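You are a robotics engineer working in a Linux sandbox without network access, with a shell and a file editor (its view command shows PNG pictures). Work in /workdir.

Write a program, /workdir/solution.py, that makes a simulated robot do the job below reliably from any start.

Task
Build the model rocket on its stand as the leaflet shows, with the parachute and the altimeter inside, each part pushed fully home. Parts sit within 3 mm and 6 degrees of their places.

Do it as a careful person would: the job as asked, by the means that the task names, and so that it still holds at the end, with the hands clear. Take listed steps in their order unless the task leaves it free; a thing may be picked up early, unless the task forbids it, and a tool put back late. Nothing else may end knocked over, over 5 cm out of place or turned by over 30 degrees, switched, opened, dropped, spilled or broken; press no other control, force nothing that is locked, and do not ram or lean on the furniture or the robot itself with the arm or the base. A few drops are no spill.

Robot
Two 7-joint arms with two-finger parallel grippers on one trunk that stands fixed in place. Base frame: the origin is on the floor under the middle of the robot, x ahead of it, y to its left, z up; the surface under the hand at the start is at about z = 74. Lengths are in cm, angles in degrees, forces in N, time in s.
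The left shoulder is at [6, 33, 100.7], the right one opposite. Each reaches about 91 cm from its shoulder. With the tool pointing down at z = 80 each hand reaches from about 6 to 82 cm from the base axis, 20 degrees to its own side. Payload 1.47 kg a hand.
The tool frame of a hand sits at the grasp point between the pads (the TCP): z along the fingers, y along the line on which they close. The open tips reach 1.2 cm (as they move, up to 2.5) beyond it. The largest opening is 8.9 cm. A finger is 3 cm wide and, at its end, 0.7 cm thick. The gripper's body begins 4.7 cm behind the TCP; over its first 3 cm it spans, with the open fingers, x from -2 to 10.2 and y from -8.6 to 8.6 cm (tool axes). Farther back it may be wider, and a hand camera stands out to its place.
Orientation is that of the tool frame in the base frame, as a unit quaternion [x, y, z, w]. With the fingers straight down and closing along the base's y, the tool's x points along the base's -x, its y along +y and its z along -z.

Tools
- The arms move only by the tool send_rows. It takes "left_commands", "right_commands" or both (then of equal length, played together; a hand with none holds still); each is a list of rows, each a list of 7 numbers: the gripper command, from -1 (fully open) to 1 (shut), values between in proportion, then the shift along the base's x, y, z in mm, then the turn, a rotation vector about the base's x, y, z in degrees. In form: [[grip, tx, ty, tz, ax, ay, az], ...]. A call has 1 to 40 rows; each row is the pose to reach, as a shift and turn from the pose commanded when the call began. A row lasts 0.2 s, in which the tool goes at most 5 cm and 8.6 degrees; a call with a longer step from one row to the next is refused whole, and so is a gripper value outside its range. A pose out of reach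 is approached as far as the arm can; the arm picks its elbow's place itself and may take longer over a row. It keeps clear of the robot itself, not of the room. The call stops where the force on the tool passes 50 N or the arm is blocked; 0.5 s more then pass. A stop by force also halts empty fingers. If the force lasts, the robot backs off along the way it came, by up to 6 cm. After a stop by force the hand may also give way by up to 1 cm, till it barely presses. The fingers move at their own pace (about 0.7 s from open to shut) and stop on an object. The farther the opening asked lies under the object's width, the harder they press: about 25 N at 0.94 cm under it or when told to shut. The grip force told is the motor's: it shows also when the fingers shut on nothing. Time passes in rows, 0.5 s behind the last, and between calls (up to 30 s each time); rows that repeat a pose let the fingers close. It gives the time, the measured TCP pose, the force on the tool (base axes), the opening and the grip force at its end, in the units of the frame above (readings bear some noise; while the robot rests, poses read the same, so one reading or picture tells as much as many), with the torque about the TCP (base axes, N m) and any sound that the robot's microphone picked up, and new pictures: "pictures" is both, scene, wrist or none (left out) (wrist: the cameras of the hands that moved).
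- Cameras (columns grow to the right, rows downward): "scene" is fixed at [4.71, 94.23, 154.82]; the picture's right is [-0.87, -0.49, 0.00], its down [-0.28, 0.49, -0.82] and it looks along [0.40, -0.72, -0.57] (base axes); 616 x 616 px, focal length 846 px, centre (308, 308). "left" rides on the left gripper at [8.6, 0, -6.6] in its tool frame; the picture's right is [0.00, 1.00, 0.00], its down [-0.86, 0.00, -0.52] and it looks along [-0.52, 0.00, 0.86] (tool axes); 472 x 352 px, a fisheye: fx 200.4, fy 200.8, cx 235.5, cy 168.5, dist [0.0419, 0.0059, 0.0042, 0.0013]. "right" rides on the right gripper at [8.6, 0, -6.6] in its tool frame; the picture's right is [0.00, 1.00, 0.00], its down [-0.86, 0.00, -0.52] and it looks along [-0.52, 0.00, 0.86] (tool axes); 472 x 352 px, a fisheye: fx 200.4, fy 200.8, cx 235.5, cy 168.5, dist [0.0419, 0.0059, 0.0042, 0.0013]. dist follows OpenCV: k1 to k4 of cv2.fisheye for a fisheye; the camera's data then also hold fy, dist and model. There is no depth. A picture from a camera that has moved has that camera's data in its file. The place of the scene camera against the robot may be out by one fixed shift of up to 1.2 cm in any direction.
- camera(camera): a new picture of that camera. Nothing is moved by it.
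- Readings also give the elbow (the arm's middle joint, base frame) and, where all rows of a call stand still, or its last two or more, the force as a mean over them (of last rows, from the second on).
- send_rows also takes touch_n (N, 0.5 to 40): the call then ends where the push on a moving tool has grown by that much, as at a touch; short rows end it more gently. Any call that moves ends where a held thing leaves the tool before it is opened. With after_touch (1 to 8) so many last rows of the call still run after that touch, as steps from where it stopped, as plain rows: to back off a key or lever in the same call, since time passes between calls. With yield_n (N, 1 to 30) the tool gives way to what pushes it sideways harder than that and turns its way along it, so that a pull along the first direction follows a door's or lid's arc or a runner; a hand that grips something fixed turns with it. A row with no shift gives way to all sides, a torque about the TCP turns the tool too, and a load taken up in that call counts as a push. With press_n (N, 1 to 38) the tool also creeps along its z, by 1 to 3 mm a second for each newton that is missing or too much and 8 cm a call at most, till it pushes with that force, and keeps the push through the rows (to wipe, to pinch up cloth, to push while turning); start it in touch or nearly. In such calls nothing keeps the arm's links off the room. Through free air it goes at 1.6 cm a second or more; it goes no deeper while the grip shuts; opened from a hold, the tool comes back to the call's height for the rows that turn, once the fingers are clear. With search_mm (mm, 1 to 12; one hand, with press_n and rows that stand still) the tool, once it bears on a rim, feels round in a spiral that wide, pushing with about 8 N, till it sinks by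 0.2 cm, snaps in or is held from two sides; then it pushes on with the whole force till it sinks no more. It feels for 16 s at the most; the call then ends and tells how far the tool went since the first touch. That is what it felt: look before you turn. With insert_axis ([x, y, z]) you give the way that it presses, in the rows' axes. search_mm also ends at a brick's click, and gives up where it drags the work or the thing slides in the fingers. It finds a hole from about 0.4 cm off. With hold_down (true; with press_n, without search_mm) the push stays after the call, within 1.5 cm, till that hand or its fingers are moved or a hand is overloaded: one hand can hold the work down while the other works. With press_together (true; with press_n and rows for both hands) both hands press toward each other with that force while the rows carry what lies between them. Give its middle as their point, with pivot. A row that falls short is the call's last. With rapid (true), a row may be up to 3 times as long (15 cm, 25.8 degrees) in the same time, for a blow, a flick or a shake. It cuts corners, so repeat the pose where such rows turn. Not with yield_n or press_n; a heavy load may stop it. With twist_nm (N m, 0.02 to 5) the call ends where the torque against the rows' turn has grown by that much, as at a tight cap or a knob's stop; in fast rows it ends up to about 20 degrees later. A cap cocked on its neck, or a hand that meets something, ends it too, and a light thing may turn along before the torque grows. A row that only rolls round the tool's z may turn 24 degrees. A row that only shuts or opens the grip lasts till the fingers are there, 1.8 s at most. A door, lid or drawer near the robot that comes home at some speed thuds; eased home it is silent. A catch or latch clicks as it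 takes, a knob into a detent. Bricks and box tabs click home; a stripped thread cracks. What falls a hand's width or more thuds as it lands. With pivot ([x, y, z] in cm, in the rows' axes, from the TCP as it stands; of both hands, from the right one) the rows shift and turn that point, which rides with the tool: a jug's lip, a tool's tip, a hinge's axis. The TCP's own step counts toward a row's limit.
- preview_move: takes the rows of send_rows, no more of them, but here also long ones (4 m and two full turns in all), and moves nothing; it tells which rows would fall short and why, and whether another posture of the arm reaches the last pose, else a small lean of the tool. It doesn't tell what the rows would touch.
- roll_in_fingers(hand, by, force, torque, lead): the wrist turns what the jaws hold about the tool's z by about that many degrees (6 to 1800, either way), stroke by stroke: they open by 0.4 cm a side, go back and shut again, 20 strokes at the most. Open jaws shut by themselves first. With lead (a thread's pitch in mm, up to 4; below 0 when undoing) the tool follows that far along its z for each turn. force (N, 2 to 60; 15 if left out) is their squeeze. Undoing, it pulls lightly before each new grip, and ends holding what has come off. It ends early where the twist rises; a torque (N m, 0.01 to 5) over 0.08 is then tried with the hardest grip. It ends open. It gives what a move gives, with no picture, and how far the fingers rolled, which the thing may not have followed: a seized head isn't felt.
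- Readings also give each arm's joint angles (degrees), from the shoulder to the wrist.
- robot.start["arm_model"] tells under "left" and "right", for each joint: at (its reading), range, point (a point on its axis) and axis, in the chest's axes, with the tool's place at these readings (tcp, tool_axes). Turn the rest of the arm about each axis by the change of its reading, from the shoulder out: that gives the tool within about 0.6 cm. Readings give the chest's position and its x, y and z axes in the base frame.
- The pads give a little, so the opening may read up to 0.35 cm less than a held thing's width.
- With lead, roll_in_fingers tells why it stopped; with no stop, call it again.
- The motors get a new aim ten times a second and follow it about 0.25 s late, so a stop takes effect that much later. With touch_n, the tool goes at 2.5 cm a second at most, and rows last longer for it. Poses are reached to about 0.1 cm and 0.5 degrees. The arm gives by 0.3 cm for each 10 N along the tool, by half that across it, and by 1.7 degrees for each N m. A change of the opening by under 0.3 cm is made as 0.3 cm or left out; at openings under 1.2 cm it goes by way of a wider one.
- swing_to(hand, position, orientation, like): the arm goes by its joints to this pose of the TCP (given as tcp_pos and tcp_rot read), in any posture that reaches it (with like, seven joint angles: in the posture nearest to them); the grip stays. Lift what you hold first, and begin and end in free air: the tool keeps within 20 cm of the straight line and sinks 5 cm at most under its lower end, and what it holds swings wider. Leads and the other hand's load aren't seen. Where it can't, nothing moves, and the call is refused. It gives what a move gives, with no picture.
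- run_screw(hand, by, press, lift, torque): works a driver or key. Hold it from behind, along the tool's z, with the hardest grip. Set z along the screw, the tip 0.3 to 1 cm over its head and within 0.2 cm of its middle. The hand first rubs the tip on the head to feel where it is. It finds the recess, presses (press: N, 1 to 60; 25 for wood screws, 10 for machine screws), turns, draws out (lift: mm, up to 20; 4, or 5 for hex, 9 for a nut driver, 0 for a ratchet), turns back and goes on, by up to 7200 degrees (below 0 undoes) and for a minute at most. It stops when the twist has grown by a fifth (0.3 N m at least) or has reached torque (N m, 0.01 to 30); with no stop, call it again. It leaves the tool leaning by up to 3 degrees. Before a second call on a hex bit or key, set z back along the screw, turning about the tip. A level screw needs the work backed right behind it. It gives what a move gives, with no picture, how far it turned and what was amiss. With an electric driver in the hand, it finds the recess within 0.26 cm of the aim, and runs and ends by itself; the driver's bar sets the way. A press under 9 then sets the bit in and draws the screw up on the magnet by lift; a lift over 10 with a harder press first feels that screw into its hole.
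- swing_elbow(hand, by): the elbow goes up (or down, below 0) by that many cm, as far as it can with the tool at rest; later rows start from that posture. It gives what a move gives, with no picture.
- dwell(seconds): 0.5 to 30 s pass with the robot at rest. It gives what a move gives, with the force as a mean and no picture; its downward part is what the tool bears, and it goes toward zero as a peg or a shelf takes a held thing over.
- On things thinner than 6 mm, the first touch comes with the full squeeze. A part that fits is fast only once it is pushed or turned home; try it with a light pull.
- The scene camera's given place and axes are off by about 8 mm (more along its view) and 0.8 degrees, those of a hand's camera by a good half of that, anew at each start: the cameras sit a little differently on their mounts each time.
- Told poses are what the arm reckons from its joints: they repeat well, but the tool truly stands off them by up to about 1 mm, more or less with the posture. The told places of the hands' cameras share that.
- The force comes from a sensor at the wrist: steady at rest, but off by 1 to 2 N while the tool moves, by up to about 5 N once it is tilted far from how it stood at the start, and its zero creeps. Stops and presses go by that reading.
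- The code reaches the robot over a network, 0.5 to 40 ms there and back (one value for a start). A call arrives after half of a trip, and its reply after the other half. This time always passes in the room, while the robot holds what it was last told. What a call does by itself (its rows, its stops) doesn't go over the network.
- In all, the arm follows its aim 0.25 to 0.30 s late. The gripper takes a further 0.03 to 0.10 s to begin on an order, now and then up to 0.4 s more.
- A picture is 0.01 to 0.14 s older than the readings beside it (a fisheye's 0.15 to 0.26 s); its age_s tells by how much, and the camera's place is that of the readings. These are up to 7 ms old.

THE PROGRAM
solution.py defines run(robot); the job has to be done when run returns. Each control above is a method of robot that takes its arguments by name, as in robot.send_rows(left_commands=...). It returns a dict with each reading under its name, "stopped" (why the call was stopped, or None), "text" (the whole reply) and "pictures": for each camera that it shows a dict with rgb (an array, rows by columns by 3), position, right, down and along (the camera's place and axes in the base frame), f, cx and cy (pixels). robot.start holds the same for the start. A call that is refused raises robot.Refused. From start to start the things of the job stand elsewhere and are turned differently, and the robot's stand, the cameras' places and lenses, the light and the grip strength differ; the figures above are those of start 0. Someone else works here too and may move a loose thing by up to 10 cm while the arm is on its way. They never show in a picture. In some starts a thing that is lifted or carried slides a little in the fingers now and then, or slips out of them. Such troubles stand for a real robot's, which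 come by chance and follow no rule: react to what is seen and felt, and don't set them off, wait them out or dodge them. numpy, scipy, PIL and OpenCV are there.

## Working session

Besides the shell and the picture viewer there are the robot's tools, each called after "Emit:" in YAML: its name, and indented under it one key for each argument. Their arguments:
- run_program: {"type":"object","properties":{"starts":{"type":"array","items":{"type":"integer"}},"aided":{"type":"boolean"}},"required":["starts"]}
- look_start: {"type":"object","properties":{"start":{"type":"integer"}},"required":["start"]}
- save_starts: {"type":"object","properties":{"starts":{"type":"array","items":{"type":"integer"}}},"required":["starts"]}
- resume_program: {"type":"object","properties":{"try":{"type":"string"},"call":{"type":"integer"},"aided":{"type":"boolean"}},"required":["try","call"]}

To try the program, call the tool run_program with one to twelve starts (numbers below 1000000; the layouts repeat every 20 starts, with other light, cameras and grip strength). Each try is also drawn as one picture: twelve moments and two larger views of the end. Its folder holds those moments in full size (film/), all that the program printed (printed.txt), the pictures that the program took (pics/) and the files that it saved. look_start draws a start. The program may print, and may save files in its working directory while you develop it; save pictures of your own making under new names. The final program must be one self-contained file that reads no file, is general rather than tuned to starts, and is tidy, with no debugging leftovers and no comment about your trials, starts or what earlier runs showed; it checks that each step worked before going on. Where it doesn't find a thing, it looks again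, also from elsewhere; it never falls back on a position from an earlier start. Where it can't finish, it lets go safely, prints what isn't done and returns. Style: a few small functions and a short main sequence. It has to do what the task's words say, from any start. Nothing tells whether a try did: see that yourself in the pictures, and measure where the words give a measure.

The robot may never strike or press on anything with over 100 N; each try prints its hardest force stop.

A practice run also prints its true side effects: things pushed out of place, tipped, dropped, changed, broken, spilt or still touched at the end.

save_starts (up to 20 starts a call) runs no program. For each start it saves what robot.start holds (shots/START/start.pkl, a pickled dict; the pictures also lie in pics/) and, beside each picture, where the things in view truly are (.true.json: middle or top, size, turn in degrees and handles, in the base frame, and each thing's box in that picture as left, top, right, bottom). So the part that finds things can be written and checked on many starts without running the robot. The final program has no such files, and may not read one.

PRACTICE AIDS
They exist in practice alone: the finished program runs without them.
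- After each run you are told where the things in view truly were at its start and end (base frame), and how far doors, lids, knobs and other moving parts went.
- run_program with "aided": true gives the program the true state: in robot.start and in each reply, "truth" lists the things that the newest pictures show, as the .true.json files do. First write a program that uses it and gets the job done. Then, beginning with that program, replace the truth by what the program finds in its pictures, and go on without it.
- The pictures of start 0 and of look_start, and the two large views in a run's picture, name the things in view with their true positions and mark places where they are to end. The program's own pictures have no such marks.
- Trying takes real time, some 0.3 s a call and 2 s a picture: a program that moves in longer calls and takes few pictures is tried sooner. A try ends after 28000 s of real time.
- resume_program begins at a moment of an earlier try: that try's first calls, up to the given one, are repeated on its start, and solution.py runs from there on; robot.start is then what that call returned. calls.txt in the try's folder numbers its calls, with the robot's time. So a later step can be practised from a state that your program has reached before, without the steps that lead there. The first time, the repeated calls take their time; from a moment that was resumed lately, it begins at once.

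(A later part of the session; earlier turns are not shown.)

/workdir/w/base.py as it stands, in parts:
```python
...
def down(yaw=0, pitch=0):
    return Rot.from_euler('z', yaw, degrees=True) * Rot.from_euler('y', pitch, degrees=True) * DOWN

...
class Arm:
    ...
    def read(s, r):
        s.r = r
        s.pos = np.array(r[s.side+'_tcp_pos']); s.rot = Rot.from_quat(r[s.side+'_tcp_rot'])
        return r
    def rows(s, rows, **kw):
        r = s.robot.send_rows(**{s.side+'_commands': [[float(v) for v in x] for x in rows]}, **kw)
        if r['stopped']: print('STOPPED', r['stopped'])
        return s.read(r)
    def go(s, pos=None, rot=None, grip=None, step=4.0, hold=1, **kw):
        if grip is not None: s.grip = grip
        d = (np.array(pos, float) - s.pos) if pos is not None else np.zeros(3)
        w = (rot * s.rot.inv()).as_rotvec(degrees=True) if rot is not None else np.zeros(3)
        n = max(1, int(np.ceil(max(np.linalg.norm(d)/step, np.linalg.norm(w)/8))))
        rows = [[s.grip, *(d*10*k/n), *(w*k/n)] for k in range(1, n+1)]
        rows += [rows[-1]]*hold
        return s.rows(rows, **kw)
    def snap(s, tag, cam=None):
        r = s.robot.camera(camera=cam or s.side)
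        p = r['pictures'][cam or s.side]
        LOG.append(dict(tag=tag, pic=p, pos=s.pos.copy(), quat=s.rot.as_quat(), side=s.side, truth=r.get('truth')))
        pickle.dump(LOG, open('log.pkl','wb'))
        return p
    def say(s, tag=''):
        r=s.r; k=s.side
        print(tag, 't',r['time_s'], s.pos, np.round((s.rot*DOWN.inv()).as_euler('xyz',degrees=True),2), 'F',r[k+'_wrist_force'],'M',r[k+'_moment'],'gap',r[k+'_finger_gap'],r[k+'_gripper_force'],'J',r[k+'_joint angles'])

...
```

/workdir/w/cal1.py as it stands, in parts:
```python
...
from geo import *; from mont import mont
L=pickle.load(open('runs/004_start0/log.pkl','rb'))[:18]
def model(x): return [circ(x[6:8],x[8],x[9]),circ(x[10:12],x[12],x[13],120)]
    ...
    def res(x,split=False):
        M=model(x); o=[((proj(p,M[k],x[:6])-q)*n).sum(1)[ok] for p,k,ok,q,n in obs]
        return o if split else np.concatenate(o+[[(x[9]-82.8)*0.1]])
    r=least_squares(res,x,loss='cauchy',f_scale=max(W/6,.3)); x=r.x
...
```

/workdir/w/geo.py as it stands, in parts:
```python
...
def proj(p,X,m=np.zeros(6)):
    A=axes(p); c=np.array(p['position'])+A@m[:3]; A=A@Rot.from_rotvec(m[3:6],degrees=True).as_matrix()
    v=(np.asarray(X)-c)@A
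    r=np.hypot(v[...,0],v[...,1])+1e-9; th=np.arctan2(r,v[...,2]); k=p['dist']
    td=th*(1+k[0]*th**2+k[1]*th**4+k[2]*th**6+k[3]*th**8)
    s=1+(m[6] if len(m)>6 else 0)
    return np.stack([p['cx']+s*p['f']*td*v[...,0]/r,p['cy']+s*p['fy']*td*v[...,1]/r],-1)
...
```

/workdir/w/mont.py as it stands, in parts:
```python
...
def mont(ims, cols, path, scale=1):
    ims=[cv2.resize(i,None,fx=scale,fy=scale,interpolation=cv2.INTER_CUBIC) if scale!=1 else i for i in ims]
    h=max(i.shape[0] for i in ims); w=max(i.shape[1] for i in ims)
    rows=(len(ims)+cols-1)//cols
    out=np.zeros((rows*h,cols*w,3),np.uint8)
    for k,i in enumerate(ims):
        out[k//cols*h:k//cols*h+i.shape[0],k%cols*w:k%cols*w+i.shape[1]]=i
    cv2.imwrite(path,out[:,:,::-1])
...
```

View /workdir/w/m.png

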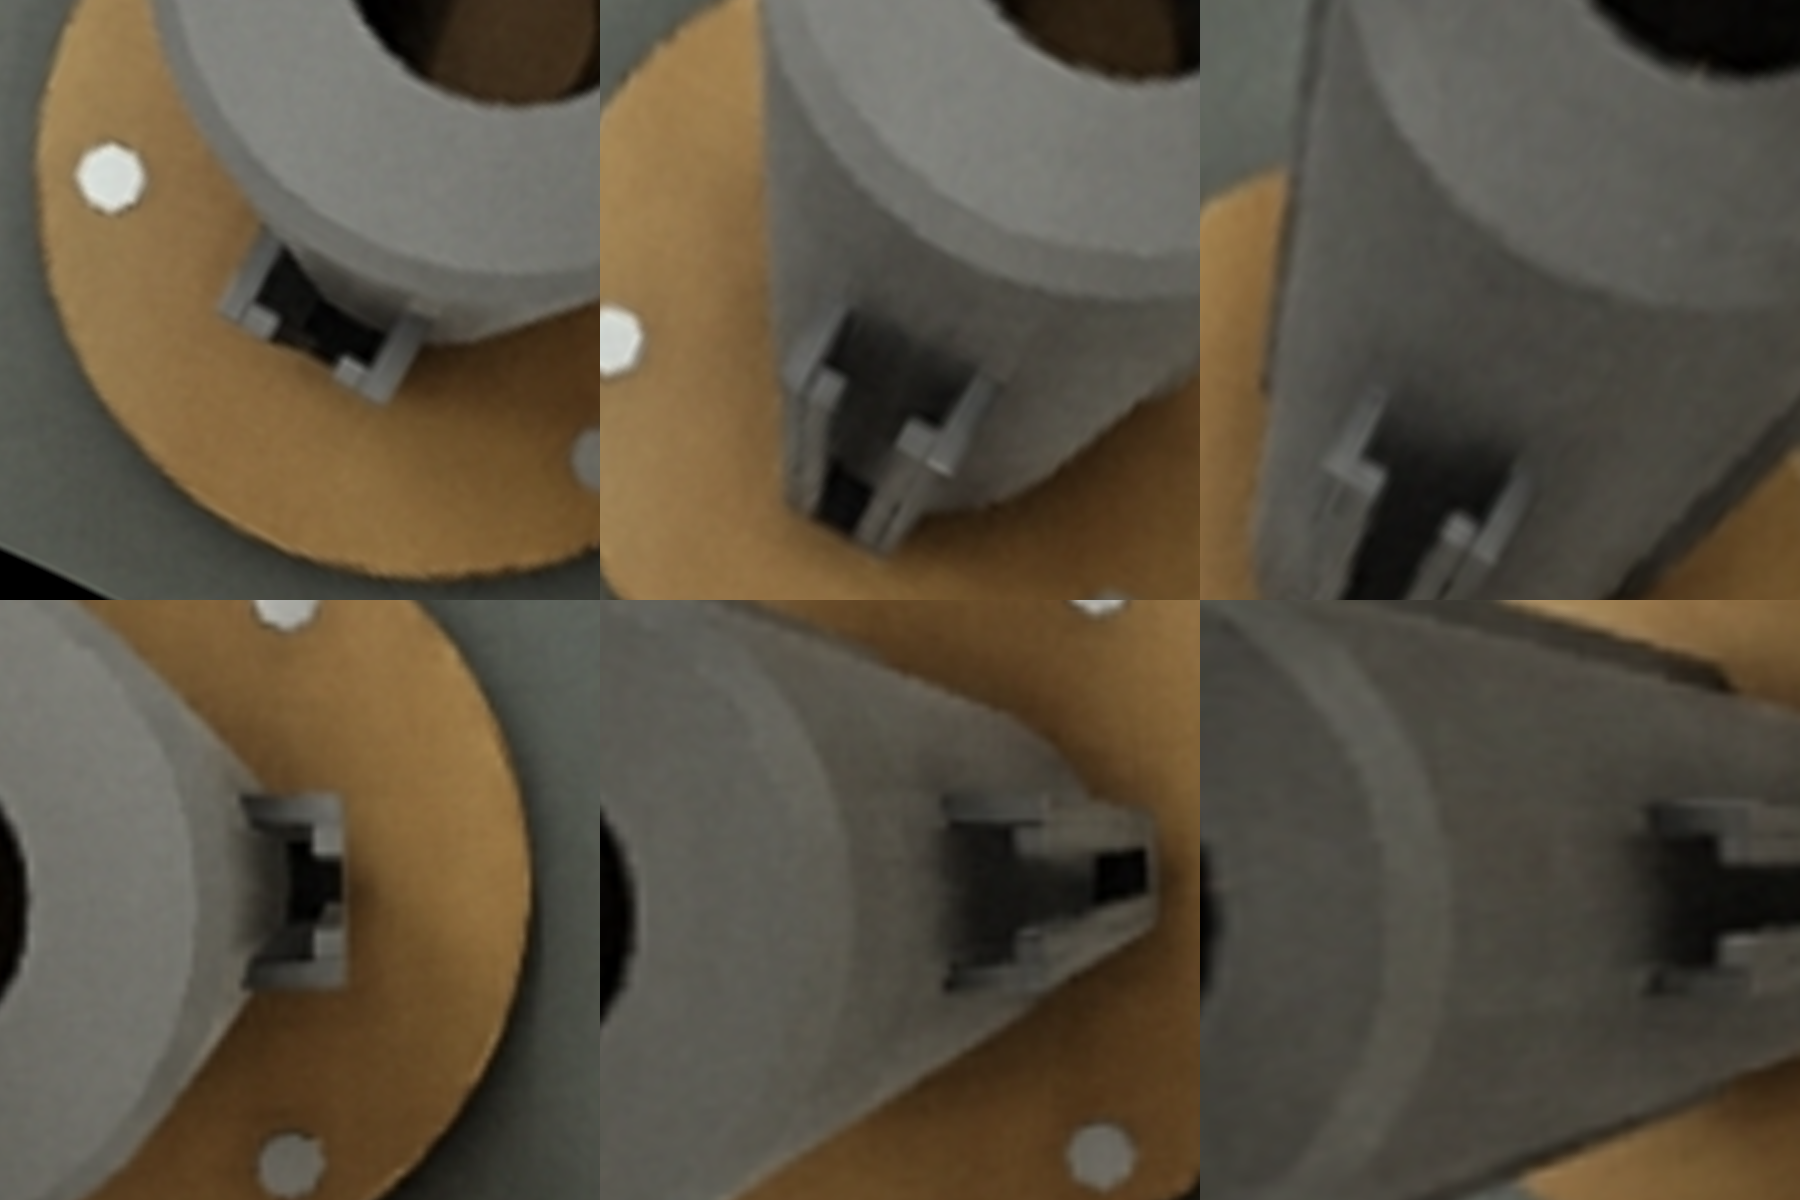

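```bash
cd /workdir; sed -i 's/(x\[9\]-82.8)\*0.1/(x[9]-82.8)*100/' w/cal1.py; sed -i 's/hold=1,/hold=4,/' w/base.py; cat w/base.py > solution.py; cat >> solution.py <<'EOF'
def campose(cam, yaw):
    return np.array(cam,float)+8.6*np.array([np.cos(np.radians(yaw)),np.sin(np.radians(yaw)),0])-[0,0,6.6]
def run(robot):
    L=Arm(robot,'left'); R=Arm(robot,'right')
    L.go([35,45,108]); L.say()
    tail=np.array([52.85,4.0])
    R.go([*tail,100])
    for yaw in (0,-60,-120,-180,-240,-300):
        R.go([*tail,87],down(yaw)); R.say(); R.snap('tail%d'%yaw)
    for yaw in (-300,-180,-60):
        u=-np.array([np.cos(np.radians(yaw)),np.sin(np.radians(yaw))])
        for rad,z in ((2.4,92),(2.6,88.6),(4.5,88.6),(6.5,88.6)):
            R.go(campose([*(tail+rad*u),z],yaw),down(yaw)); R.snap('slot%d %.1f %.1f'%(yaw,rad,z))
        R.go([*tail,92])
    for pitch in (-25,25):
        R.go([*tail,88],down(-60,pitch)); R.snap('pitch%d'%pitch)
    R.go([*tail,88],down(-60))
    print('settle')
    for k in range(3):
        R.go([*tail,90+k],hold=0); R.say()
        for j in range(3):
            R.read(robot.dwell(seconds=0.5)); R.say()
    print('small steps')
    for k in range(5):
        R.rows([[-1,0.3,0,0,0,0,0]]*3); R.say()
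    for k in range(3):
        R.rows([[-1,0,0,0,0,0,0]]*3); R.say()
    print('gaps')
    for g in (-0.5,0,0.25,0.5,0.75,0.9,1):
        R.rows([[g,0,0,0,0,0,0]]*3); R.say(g); R.snap('g%.2f'%g)
    R.go([40,-30,105],down(0),grip=-1)
    L.go([*tail,100])
    for yaw in (0,60,120,180,240,300):
        L.go([*tail,87],down(yaw)); L.say(); L.snap('tail%d'%yaw)
    L.go([*tail,100],down(180))
    f=[54.5,28.6]
    L.go([*f,100]); 
    for yaw in (180,135,90,45,0):
        L.go([*f,83],down(yaw)); L.say(); L.snap('fin%d'%yaw)
    L.go(campose([51.9,28.6,88.6],0)); L.snap('fintop')
    L.go([54.5,33.1,84],down(135));L.go([54.5,36,82],down(270)); L.say(); L.snap('fin270')
    L.go([54.5,33.1,95],down(135))
EOF
```

```text
(no output)
```

Emit:
run_program:
  starts: [0]
  aided: true

```text
start 0: the program ran to its end; ended at 147 s after 112 calls; force stops 0; side effects: none; picture: runs/005_start0/film.png
truly, at the start (base frame, cm): rocket fin middle [54.6, 33.1, 77.3], turned -1.0 degrees; rocket fin middle [54.5, 28.6, 77.3], turned -1.0 degrees; rocket fin middle [54.5, 24.1, 77.3], turned -1.0 degrees; white body tube middle [64.9, 8.5, 78.5], turned 90.0 degrees; packed parachute middle [57.6, -4.2, 76.4], turned -96.0 degrees; blue coupler middle [41.5, -1.3, 75.7], turned 0.0 degrees; rocket altimeter middle [59.5, 11.6, 75.7], turned 178.0 degrees; clear payload tube middle [53.8, -16.8, 76.8], turned -74.0 degrees; red nose cone middle [47.5, 15.7, 77.8], turned -16.0 degrees; rocket tail middle [53.1, 4.0, 79.0], turned -90.0 degrees; fin holder middle [54.4, 28.7, 74.9], turned -91.0 degrees; folded teal t-shirt middle [48.8, 54.8, 77.1], turned -89.0 degrees; folded teal t-shirt middle [49.1, 55.2, 75.0], turned -91.0 degrees; rocket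 leaflet middle [83.7, -1.8, 87.3], turned -85.0 degrees
truly, at the end (base frame, cm): rocket fin middle [54.6, 33.1, 77.3], turned -1.0 degrees; rocket fin middle [54.5, 28.6, 77.3], turned -1.0 degrees; rocket fin middle [54.5, 24.1, 77.3], turned -1.0 degrees; white body tube middle [64.9, 8.5, 78.5], turned 90.0 degrees; packed parachute middle [57.6, -4.2, 76.4], turned -96.0 degrees; blue coupler middle [41.5, -1.3, 75.7], turned 0.0 degrees; rocket altimeter middle [59.5, 11.6, 75.7], turned 178.0 degrees; clear payload tube middle [53.8, -16.8, 76.8], turned -74.0 degrees; red nose cone middle [47.5, 15.7, 77.8], turned -16.0 degrees; fin holder middle [54.4, 28.7, 74.9], turned -91.0 degrees; folded teal t-shirt middle [48.8, 54.8, 77.1], turned -89.0 degrees; folded teal t-shirt middle [49.1, 55.2, 75.0], turned -91.0 degrees; rocket tail middle [53.1, 4.0, 79.0], turned -90.0 degrees
8 [53.01  4.07 91.98] [-1.6e-01  4.0e-02 -6.0e+01] F [-0.2, -0.4, -0.6] M [0.05, -0.02, 0.0] gap 2.21 0.0 J [36.6, 27.2, 2.0, 88.3, -1.0, 64.7, -81.1]
0.75 t 85.1 [53.01  4.07 91.98] [-1.6e-01  4.0e-02 -6.0e+01] F [0.0, -0.3, -0.5] M [0.04, 0.0, 0.0] gap 1.07 0.1 J [36.6, 27.2, 2.0, 88.3, -1.0, 64.7, -81.1]
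0.9 t 86.5 [53.01  4.07 91.98] [-1.6e-01  4.0e-02 -6.0e+01] F [-0.1, -0.2, -0.6] M [0.03, -0.01, 0.0] gap 0.4 0.0 J [36.6, 27.2, 2.0, 88.2, -1.0, 64.7, -81.1]
1 t 87.6 [53.01  4.07 91.98] [-1.6e-01  4.0e-02 -6.0e+01] F [0.0, -0.2, -0.6] M [0.03, 0.0, 0.0] gap 0.0 19.7 J [36.6, 27.2, 2.0, 88.3, -1.0, 64.7, -81.1]
 t 96.8 [52.93  4.07 87.06] [0.11 0.11 0.  ] F [0.0, -0.1, 0.2] M [0.01, 0.0, 0.0] gap 8.88 0.0 J [75.5, 31.4, -51.3, 104.3, 28.4, 58.3, -167.2]
 t 99.8 [52.8   3.96 86.95] [-6.00e-02 -1.00e-01  6.01e+01] F [-0.1, -0.2, -0.1] M [0.03, -0.01, 0.0] gap 8.88 0.0 J [82.7, 37.4, -61.2, 103.9, 37.1, 61.6, -112.3]
 t 102.7 [52.9   4.02 87.04] [ -0.2   -0.12 119.59] F [-0.1, 0.0, 0.0] M [0.0, -0.02, 0.0] gap 8.88 0.1 J [87.6, 45.3, -70.5, 102.7, 46.4, 67.2, -58.1]
 t 105.7 [52.87  3.98 87.01] [   0.34   -0.   -179.54] F [-0.3, -0.3, -0.1] M [0.04, -0.04, -0.01] gap 8.88 0.1 J [90.6, 53.9, -78.4, 101.9, 55.9, 73.7, -2.2]
 t 108.6 [52.8   3.96 86.95] [   0.21    0.14 -120.15] F [-0.1, -0.1, -0.1] M [0.02, -0.01, -0.01] gap 8.88 0.0 J [91.9, 61.0, -84.0, 101.4, 62.3, 79.1, 54.6]
 t 111.5 [52.84  3.95 86.98] [ -0.36  -0.07 -59.9 ] F [-0.1, 0.1, 0.0] M [-0.01, -0.01, -0.01] gap 8.88 0.2 J [91.8, 66.9, -88.4, 100.6, 67.7, 84.6, 112.8]
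 t 121.1 [54.46 28.57 83.  ] [  0.     0.   179.89] F [0.0, 0.2, -0.2] M [-0.03, 0.0, 0.0] gap 8.88 0.1 J [72.7, 43.5, -75.3, 119.8, 50.8, 59.2, -29.6]
 t 123.7 [54.51 28.59 83.02] [-9.0000e-02  2.1000e-01  1.3497e+02] F [-0.1, 0.1, -0.3] M [-0.02, -0.02, 0.0] gap 8.88 0.1 J [68.9, 35.2, -68.9, 121.0, 42.3, 53.0, -69.3]
 t 126.2 [54.53 28.64 82.97] [ 0.   0.  90.4] F [-0.2, -0.2, 0.1] M [0.03, -0.03, 0.0] gap 8.88 0.0 J [63.5, 28.9, -61.9, 121.6, 34.3, 49.3, -108.7]
 t 128.8 [54.52 28.63 82.96] [-1.100e-01  4.000e-02  4.492e+01] F [-0.2, 0.0, -0.2] M [-0.01, -0.03, 0.0] gap 8.88 0.1 J [56.9, 23.8, -54.0, 122.3, 27.0, 46.3, -149.1]
 t 131.3 [54.5  28.59 83.09] [-0.11 -0.23 -0.23] F [-0.3, 0.0, -0.2] M [-0.01, -0.04, 0.0] gap 8.88 0.0 J [6.6, 14.1, -1.5, 123.6, 0.6, 42.1, -175.5]
 t 142.5 [54.55 35.96 81.99] [  0.16   0.   -90.  ] F [-0.1, -0.1, 0.0] M [0.02, -0.03, 0.0] gap 8.88 0.0 J [35.3, 19.8, -39.9, 123.5, 18.8, 42.4, 73.0]
```

```bash
cd /workdir; sed -n '/settle/,/^1 t/p' runs/005_start0/printed.txt | cut -c1-150; sed -i 's/004_start0/005_start0/; s/\[:18\]/[:20]/' w/cal1.py; python3 w/cal1.py
```

```text
settle
 t 59.0 [52.8   3.95 89.99] [-1.6e-01  4.0e-02 -6.0e+01] F [-0.1, -0.4, -0.4] M [0.05, -0.01, 0.0] gap 8.88 0.0 J [36.8, 27.7, 1.8, 90.8, -1.0, 61.6, 
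 t 60.0 [52.79  3.95 89.94] [-1.6e-01  4.0e-02 -6.0e+01] F [-0.2, -0.3, -0.4] M [0.04, -0.02, 0.0] gap 8.88 0.1 J [36.8, 27.7, 1.8, 90.8, -1.0, 61.6, 
 t 61.0 [52.79  3.95 89.94] [-1.6e-01  4.0e-02 -6.0e+01] F [-0.1, -0.4, -0.4] M [0.05, -0.01, 0.0] gap 8.88 0.0 J [36.8, 27.7, 1.8, 90.8, -1.0, 61.6, 
 t 62.0 [52.79  3.95 89.94] [-1.6e-01  4.0e-02 -6.0e+01] F [0.0, -0.4, -0.4] M [0.05, 0.0, 0.0] gap 8.88 0.1 J [36.8, 27.7, 1.8, 90.8, -1.0, 61.6, -81
 t 62.7 [52.82  3.96 91.01] [-1.6e-01  4.0e-02 -6.0e+01] F [0.0, -0.5, -0.4] M [0.07, 0.0, 0.0] gap 8.88 0.0 J [36.7, 27.2, 1.9, 89.8, -1.0, 63.1, -81
 t 63.7 [52.83  3.98 91.03] [-1.6e-01  4.0e-02 -6.0e+01] F [0.0, -0.3, -0.3] M [0.06, 0.01, 0.0] gap 8.88 0.1 J [36.7, 27.3, 1.9, 89.8, -1.0, 63.1, -8
 t 64.7 [52.83  3.98 91.03] [-1.6e-01  4.0e-02 -6.0e+01] F [0.0, -0.3, -0.3] M [0.04, 0.0, 0.0] gap 8.88 0.1 J [36.7, 27.3, 1.9, 89.8, -1.0, 63.1, -81
 t 65.7 [52.83  3.98 91.03] [-1.6e-01  4.0e-02 -6.0e+01] F [0.0, -0.5, -0.4] M [0.07, 0.0, 0.0] gap 8.88 0.0 J [36.7, 27.3, 1.9, 89.8, -1.0, 63.1, -81
 t 66.4 [52.92  4.   92.01] [  0.   0. -60.] F [0.0, -0.4, -0.4] M [0.05, 0.01, 0.0] gap 8.88 0.1 J [36.7, 26.8, 2.0, 88.7, -1.0, 64.5, -81.1]
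 t 67.4 [52.9   3.99 91.96] [-1.6e-01  4.0e-02 -6.0e+01] F [0.0, -0.3, -0.4] M [0.05, -0.01, -0.01] gap 8.88 0.1 J [36.7, 26.9, 2.0, 88.7, -1.0, 64.5,
 t 68.4 [52.9   3.99 91.96] [-1.6e-01  4.0e-02 -6.0e+01] F [0.0, -0.2, -0.5] M [0.04, 0.0, 0.0] gap 8.88 0.0 J [36.7, 26.9, 2.0, 88.7, -1.0, 64.5, -81
 t 69.4 [52.9   3.99 91.96] [-1.6e-01  4.0e-02 -6.0e+01] F [0.0, -0.3, -0.4] M [0.04, -0.01, 0.0] gap 8.88 0.1 J [36.7, 26.9, 2.0, 88.7, -1.0, 64.5, -
small steps
 t 70.6 [52.9   3.99 91.96] [-1.6e-01  4.0e-02 -6.0e+01] F [-0.1, -0.3, -0.5] M [0.04, -0.01, 0.0] gap 8.88 0.1 J [36.7, 26.9, 2.0, 88.7, -1.0, 64.5, 
 t 71.7 [52.98  4.05 91.96] [-1.6e-01  4.0e-02 -6.0e+01] F [-0.1, -0.3, -0.5] M [0.05, 0.0, 0.0] gap 8.88 0.0 J [36.7, 27.1, 2.0, 88.4, -1.0, 64.6, -8
 t 72.8 [52.98  4.05 91.97] [-1.6e-01  4.0e-02 -6.0e+01] F [-0.2, -0.4, -0.5] M [0.07, -0.02, 0.0] gap 8.88 0.1 J [36.7, 27.1, 2.0, 88.4, -1.0, 64.6, 
 t 73.9 [52.98  4.05 91.96] [-1.6e-01  4.0e-02 -6.0e+01] F [-0.1, -0.4, -0.4] M [0.07, -0.02, 0.0] gap 8.88 0.1 J [36.7, 27.1, 2.0, 88.4, -1.0, 64.6, 
 t 75.1 [52.98  4.05 91.96] [-1.6e-01  4.0e-02 -6.0e+01] F [-0.2, -0.4, -0.4] M [0.06, -0.02, 0.0] gap 8.88 0.1 J [36.7, 27.1, 2.0, 88.4, -1.0, 64.6, 
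 t 76.2 [52.98  4.05 91.96] [-1.6e-01  4.0e-02 -6.0e+01] F [0.0, -0.5, -0.4] M [0.08, -0.01, 0.0] gap 8.88 0.1 J [36.7, 27.1, 2.0, 88.4, -1.0, 64.6, -
 t 77.3 [52.98  4.05 91.96] [-1.6e-01  4.0e-02 -6.0e+01] F [-0.1, -0.4, -0.5] M [0.07, -0.02, 0.0] gap 8.88 0.1 J [36.7, 27.1, 2.0, 88.4, -1.0, 64.6, 
 t 78.4 [52.98  4.05 91.96] [-1.6e-01  4.0e-02 -6.0e+01] F [0.0, -0.4, -0.4] M [0.06, 0.0, 0.0] gap 8.88 0.0 J [36.7, 27.1, 2.0, 88.4, -1.0, 64.6, -81
gaps
-0.5 t 79.8 [53.01  4.07 91.98] [-1.6e-01  4.0e-02 -6.0e+01] F [-0.2, -0.4, -0.5] M [0.06, -0.02, 0.0] gap 6.68 0.0 J [36.6, 27.2, 2.0, 88.3, -1.0, 64
0 t 81.1 [53.01  4.07 91.98] [-1.6e-01  4.0e-02 -6.0e+01] F [-0.1, -0.3, -0.6] M [0.05, -0.01, 0.0] gap 4.41 0.1 J [36.6, 27.2, 2.0, 88.3, -1.0, 64.7,
0.25 t 82.5 [53.01  4.07 91.98] [-1.6e-01  4.0e-02 -6.0e+01] F [0.0, -0.3, -0.6] M [0.04, 0.0, 0.0] gap 3.28 0.1 J [36.6, 27.2, 2.0, 88.3, -1.0, 64.7,
0.5 t 83.8 [53.01  4.07 91.98] [-1.6e-01  4.0e-02 -6.0e+01] F [-0.2, -0.4, -0.6] M [0.05, -0.02, 0.0] gap 2.21 0.0 J [36.6, 27.2, 2.0, 88.3, -1.0, 64.
0.75 t 85.1 [53.01  4.07 91.98] [-1.6e-01  4.0e-02 -6.0e+01] F [0.0, -0.3, -0.5] M [0.04, 0.0, 0.0] gap 1.07 0.1 J [36.6, 27.2, 2.0, 88.3, -1.0, 64.7,
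0.9 t 86.5 [53.01  4.07 91.98] [-1.6e-01  4.0e-02 -6.0e+01] F [-0.1, -0.2, -0.6] M [0.03, -0.01, 0.0] gap 0.4 0.0 J [36.6, 27.2, 2.0, 88.2, -1.0, 64.7
1 t 87.6 [53.01  4.07 91.98] [-1.6e-01  4.0e-02 -6.0e+01] F [0.0, -0.2, -0.6] M [0.03, 0.0, 0.0] gap 0.0 19.7 J [36.6, 27.2, 2.0, 88.3, -1.0, 64.7, -8
14 [-3.3200e-01  2.3400e-01  1.9200e-01 -4.3800e-01  2.6700e-01 -3.8000e-02
  5.2877e+01  4.0230e+00  8.4800e-01  8.2810e+01  5.2876e+01  4.0600e+00
  4.6190e+00  7.5007e+01] 0.33408678664363833
8 [-0.332  0.263  0.15  -0.42   0.285 -0.118 52.88   4.027  0.909 82.856
 52.875  4.06   4.635 75.063] 0.17298594527853264
4 [-0.332  0.274  0.136 -0.42   0.285 -0.117 52.881  4.028  0.908 82.876
 52.876  4.06   4.632 75.09 ] 0.17131206316862194
2 [-0.331  0.282  0.13  -0.417  0.284 -0.112 52.882  4.028  0.908 82.889
 52.878  4.059  4.626 75.116] 0.16763629351165543
2 [-0.331  0.282  0.13  -0.417  0.284 -0.112 52.882  4.028  0.908 82.889
 52.878  4.059  4.626 75.116] 0.1678901168244436
[0.26, 0.26, 0.2, 0.27, 0.21, 0.18, 0.17, 0.22, 0.21, 0.21, 0.13, 0.16, 0.22, 0.12, 0.27, 0.12, 0.15, 0.16, 0.08, 0.11, 0.11, 0.14, 0.6, 0.31, 0.26, 0.12, 0.26, 0.15, 0.3, 0.13, 0.18, 0.09, 0.13, 0.16, 0.12, 0.15, 0.13, 0.22, 0.17, 0.1]
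tail0 [-0.17  0.21  0.32] 0.15
tail-60 [-0.26  0.17  0.04] 0.16
tail-120 [0.02 0.3  0.  ] 0.16
tail-180 [-0.01  0.2   0.07] 0.14
tail-240 [-0.07 -0.2   0.07] 0.15
tail-300 [-0.01 -0.01 -0.12] 0.14
slot-300 2.4 92.0 [-0.01 -0.08 -0.32] 0.08
slot-300 2.6 88.6 [ 0.1  -0.07 -0.02] 0.12
slot-300 4.5 88.6 [ 0.05  0.08 -0.23] 0.1
slot-300 6.5 88.6 [0.01 0.01 0.03] 0.1
slot-180 2.4 92.0 [-0.07  0.02  0.05] 0.1
slot-180 2.6 88.6 [-0.29 -0.07 -0.  ] 0.1
slot-180 4.5 88.6 [ 0.16 -0.04  0.01] 0.12
slot-180 6.5 88.6 [0.06 0.04 0.24] 0.1
slot-60 2.4 92.0 [0.07 0.17 0.06] 0.08
slot-60 2.6 88.6 [0.01 0.04 0.2 ] 0.11
slot-60 4.5 88.6 [ 0.12 -0.05 -0.1 ] 0.1
slot-60 6.5 88.6 [-0.05  0.02  0.12] 0.1
pitch-25 [ 0.08 -0.42 -0.27] 0.12
pitch25 [ 0.15 -0.05 -0.4 ] 0.1
```

```bash
cd /workdir; cat > w/slot.py <<'EOF'
import sys; sys.path.insert(0,'w')
from geo import *; from mont import mont
L=pickle.load(open('runs/005_start0/log.pkl','rb'))
m=np.load('w/m_right0.npy'); c=np.array([52.882,4.028])
def rt(p,az,z,res=0.004):
    r=np.arange(1.5,3.0,res); t=np.arange(-1,1,res); T,R=np.meshgrid(t,r); a=np.radians(az)
    X=np.stack([c[0]+R*np.cos(a)-T*np.sin(a),c[1]+R*np.sin(a)+T*np.cos(a),z+0*R],-1)
    uv=proj(p,X,m).astype('float32'); im=np.clip(cv2.remap(p['rgb'],uv[...,0],uv[...,1],cv2.INTER_CUBIC)*1.6,0,255).astype('uint8')
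    for v in np.arange(1.5,3,0.1): im[int((v-1.5)/res+.5),:(30 if abs(v*2-round(v*2))<1e-3 else 12)]=(255,255,0)
    for v in np.arange(-1,1,0.1): im[:(30 if abs(v*2-round(v*2))<1e-3 else 12),int((v+1)/res+.5)]=(255,255,0)
    return im
z=float(sys.argv[1])
mont([rt(L[i]['pic'],a,z) for i,a in ((7,240),(8,240),(9,240),(11,0),(12,0),(13,0),(15,120),(16,120),(17,120))],3,'w/m.png')
EOF
python3 w/slot.py 80.4
```

```text
(no output)
```

View /workdir/w/m.png

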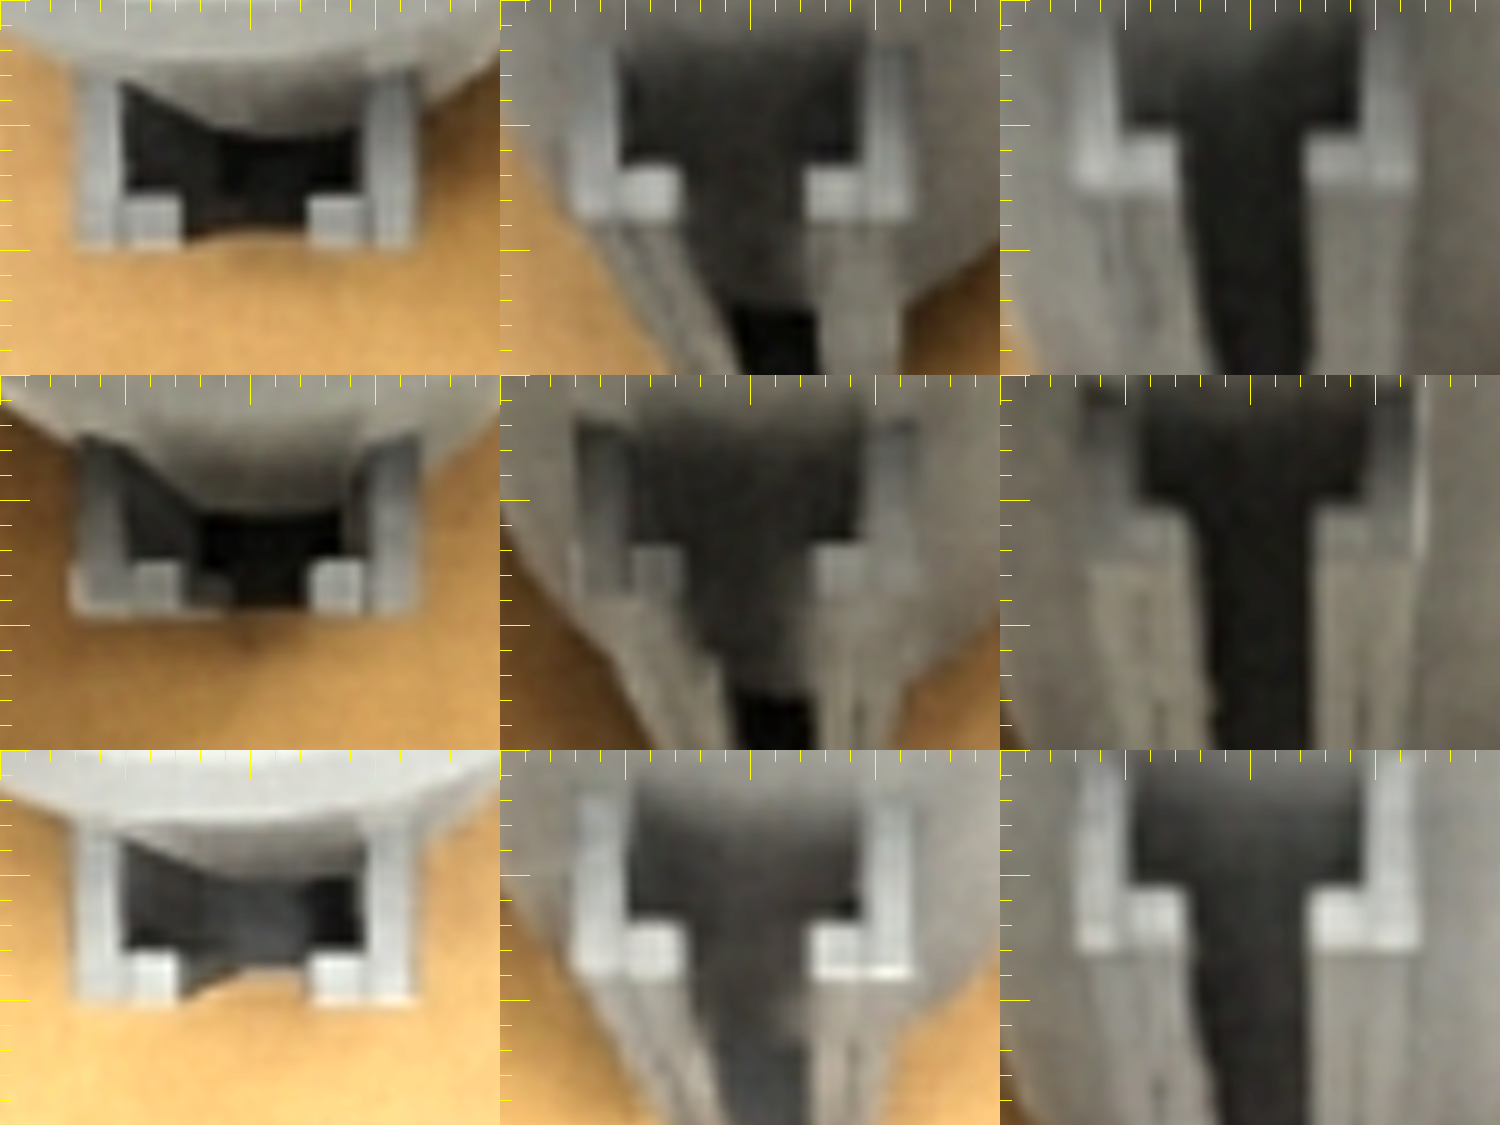

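```bash
cd /workdir; sed -e 's/\[:20\]/[27:33]/; s/m_right0/m_left0/; /^mont/d' w/cal1.py > w/cal2.py; python3 w/cal2.py; cat > w/fin.py <<'EOF'
import sys; sys.path.insert(0,'w')
from geo import *; from mont import mont
L=pickle.load(open('runs/005_start0/log.pkl','rb')); print([(i,e['tag']) for i,e in enumerate(L)][26:])
m=np.load('w/m_left0.npy')
def plane(p,o,u,v,w,h,res=0.008):
    A,B=np.meshgrid(np.arange(0,w,res),np.arange(0,h,res)); X=np.array(o)+A[...,None]*np.array(u)+B[...,None]*np.array(v)
    uv=proj(p,X,m).astype('float32'); im=np.clip(cv2.remap(p['rgb'],uv[...,0],uv[...,1],cv2.INTER_CUBIC)*1.6,0,255).astype('uint8')
    for t in np.arange(0,h-.01,0.5): im[int(t/res+.5),::4]=(255,255,0) if t%1==0 else (0,255,255)
    for t in np.arange(0,w-.01,0.5): im[::4,int(t/res+.5)]=(255,255,0) if t%1==0 else (0,255,255)
    return im
mont([plane(L[39]['pic'],[51,33.3,80.5],[1,0,0],[0,0,-1],7,6.5),plane(L[35]['pic'],[51,23.9,80.5],[1,0,0],[0,0,-1],7,6.5),plane(L[38]['pic'],[51,29.6,79.75],[1,0,0],[0,-1,0],3.5,2,0.004),plane(L[37]['pic'],[51.65,29.6,80],[0,0,-1],[0,-1,0],7,2)],2,'w/m.png')
EOF
python3 w/fin.py
```

```text
14 [ 1.477  0.684  1.274  2.469 -5.535  9.409 52.691  4.004  0.75  82.8
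 52.646  4.042  4.223 75.354] 0.19175976630399116
8 [ 1.626  0.61   1.316  2.008 -6.088 10.361 52.693  4.006  0.758 82.8
 52.65   4.042  4.117 75.513] 0.15928773885116618
4 [ 1.618  0.571  1.287  1.856 -6.032 10.236 52.692  4.006  0.76  82.8
 52.65   4.041  4.117 75.536] 0.16238889760726424
2 [ 1.67   0.548  1.25   1.739 -6.205 10.522 52.692  4.007  0.764 82.8
 52.65   4.041  4.124 75.542] 0.15751924516835036
2 [ 1.669  0.533  1.226  1.685 -6.187 10.477 52.692  4.007  0.765 82.8
 52.651  4.041  4.129 75.544] 0.15710888421120728
[0.14, 0.22, 0.09, 0.14, 0.15, 0.14, 0.17, 0.15, 0.21, 0.18, 0.11, 0.22]
tail0 [-0.2  -0.09  0.4 ] 0.15
tail60 [ 0.03 -0.03  0.03] 0.12
tail120 [-0.13  0.2  -0.08] 0.13
tail180 [ 0.01 -0.12 -0.02] 0.1
tail240 [-0.08  0.07 -0.26] 0.14
tail300 [ 0.09  0.02 -0.07] 0.16
[(26, 'g1.00'), (27, 'tail0'), (28, 'tail60'), (29, 'tail120'), (30, 'tail180'), (31, 'tail240'), (32, 'tail300'), (33, 'fin180'), (34, 'fin135'), (35, 'fin90'), (36, 'fin45'), (37, 'fin0'), (38, 'fintop'), (39, 'fin270')]
```

View /workdir/w/m.png

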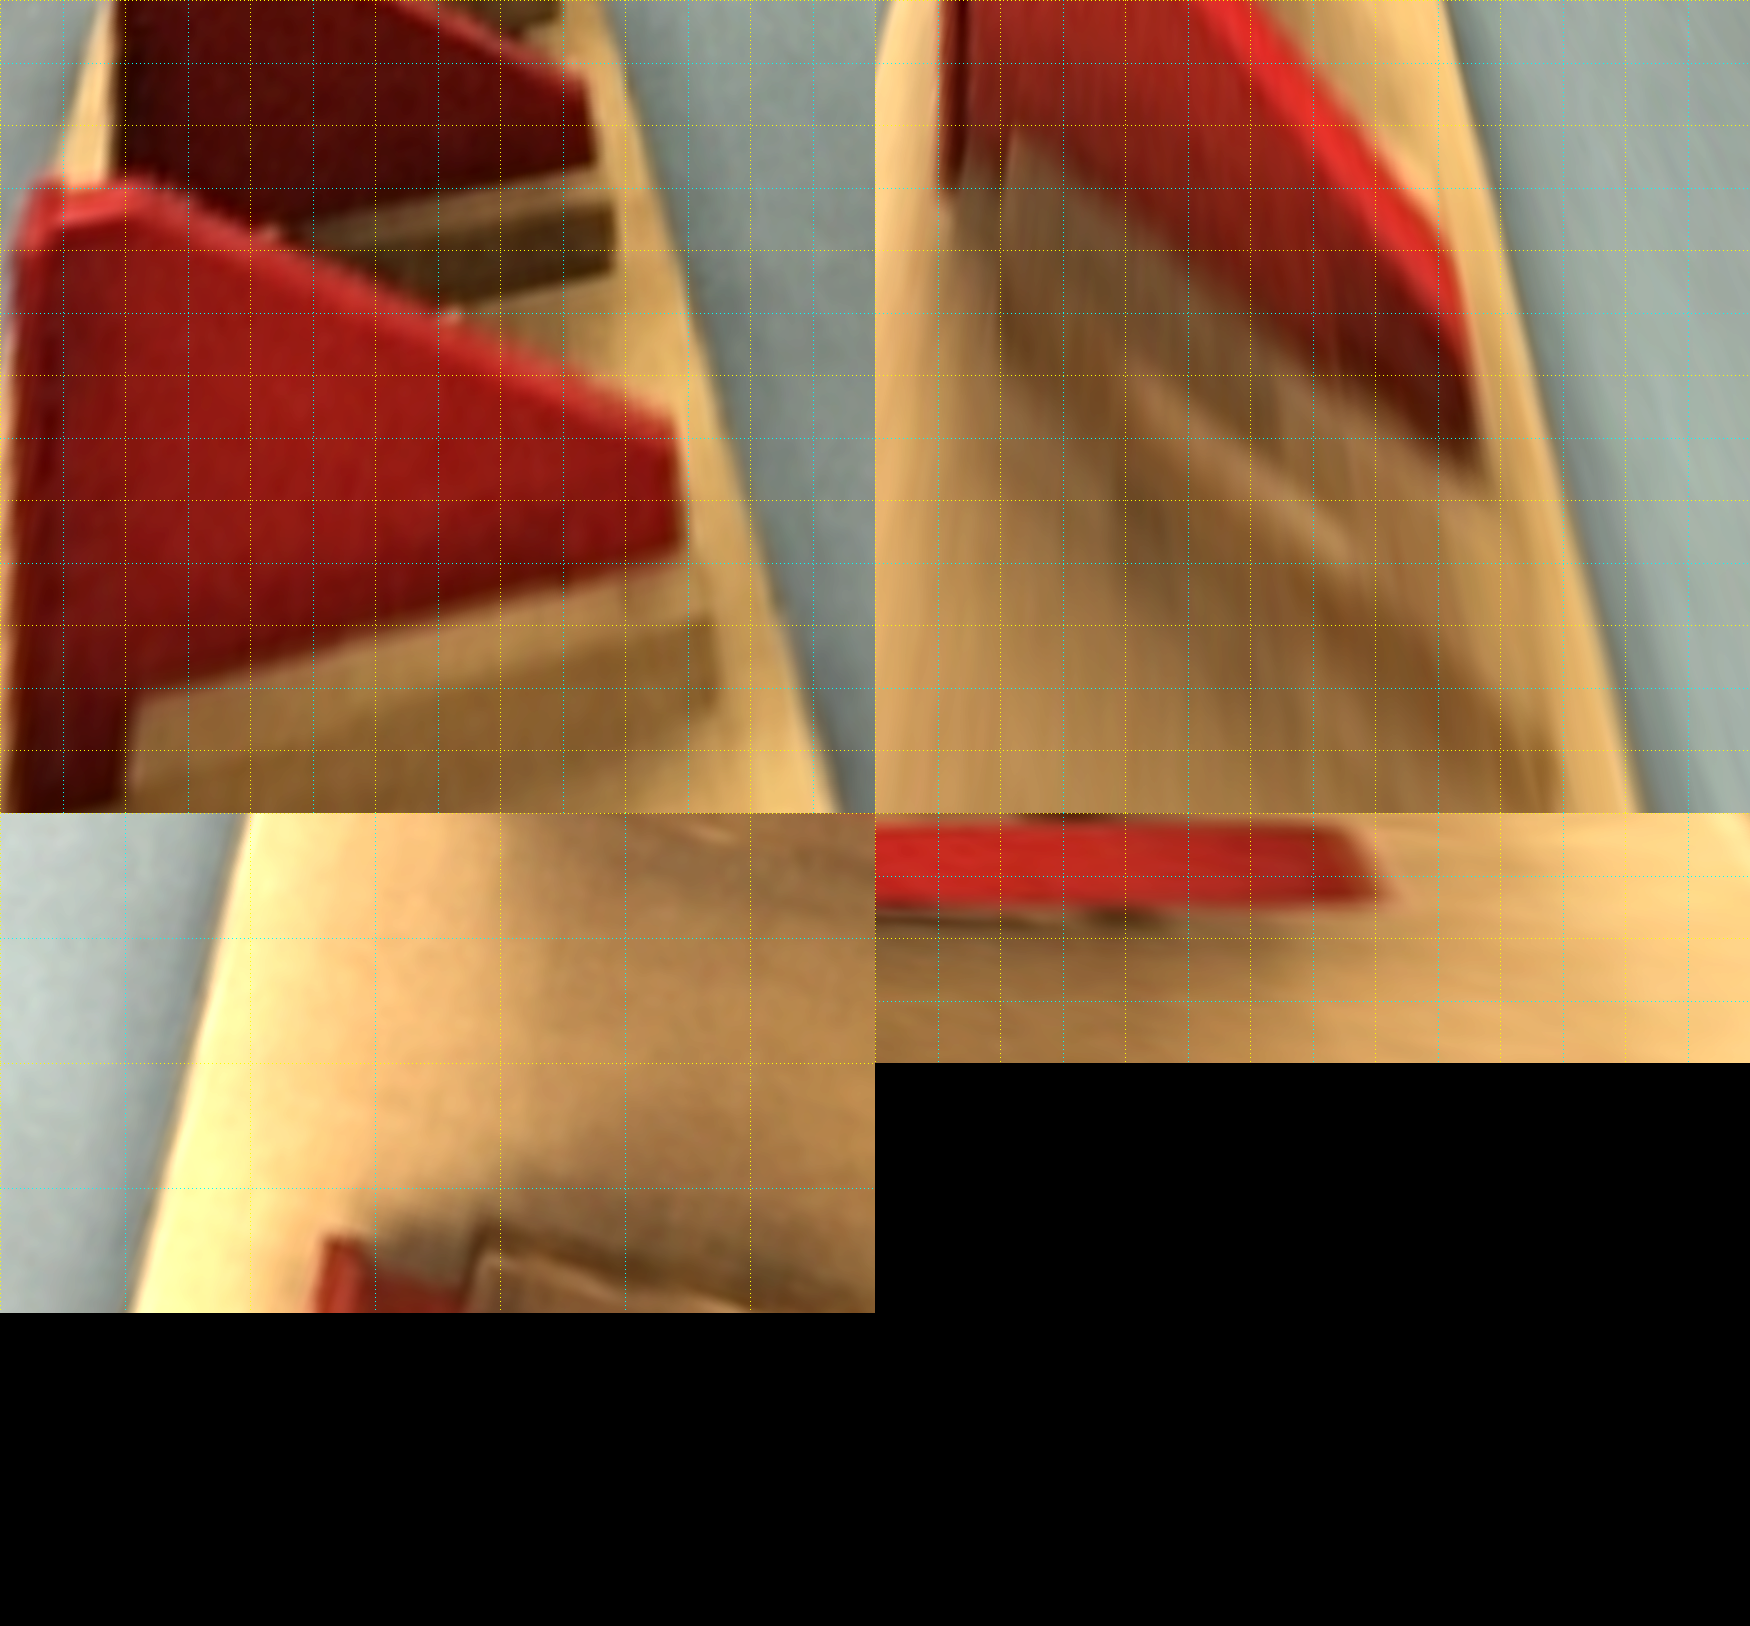

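```bash
cd /workdir; cat w/base.py > solution.py; cat >> solution.py <<'EOF'
def campose(cam, yaw):
    return np.array(cam,float)+8.6*np.array([np.cos(np.radians(yaw)),np.sin(np.radians(yaw)),0])-[0,0,6.6]
def run(robot):
    L=Arm(robot,'left'); R=Arm(robot,'right')
    R.go([40,-30,105])
    tail=np.array([52.85,4.0])
    L.go([*tail,100])
    for yaw,dx,dy,z in ((0,0,0,87),(60,6,0,85),(120,0,5,88),(180,0,0,96),(240,0,-5,88),(300,6,0,85),(180,0,0,87)):
        p=np.array([*tail,z])+Rot.from_euler('z',yaw,degrees=True).apply([dx,dy,0])
        L.go(p,down(yaw)); L.snap('tail%d'%yaw)
    p0=L.pos.copy()
    def rel(): return np.round((L.pos-p0)*10,1).tolist(), L.r['left_tcp_rot'], L.r['left_joint angles']
    print('ramp x'); c=0
    for d in [0.2]*10+[-0.2]*14:
        c+=d; L.rows([[-1,d,0,0,0,0,0]]*2); print(round(c,1),*rel())
    print('ramp y'); c=0
    for d in [0.4]*6+[-0.4]*8:
        c+=d; L.rows([[-1,0,d,0,0,0,0]]*2); print(round(c,1),*rel())
    print('up and back')
    for d in [0]*4+[0.2]*8:
        L.rows([[-1,d,0,10,0,0,0]]+[[-1,d,0,0,0,0,0]]*3); print(d,*rel())
    print('slow down')
    for d in [0]*4+[0.2]*8:
        L.rows([[-1,d,0,z,0,0,0] for z in (5,4,3,2,1,0,0,0)]); print(d,*rel())
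    print('steps down')
    L.rows([[-1,0,0,20,0,0,0]]*3);print(*rel())
    for d in range(10):
        L.rows([[-1,0,0,-z,0,0,0] for z in (1,2,2)]); print(d,*rel())
EOF
```

```text
(no output)
```

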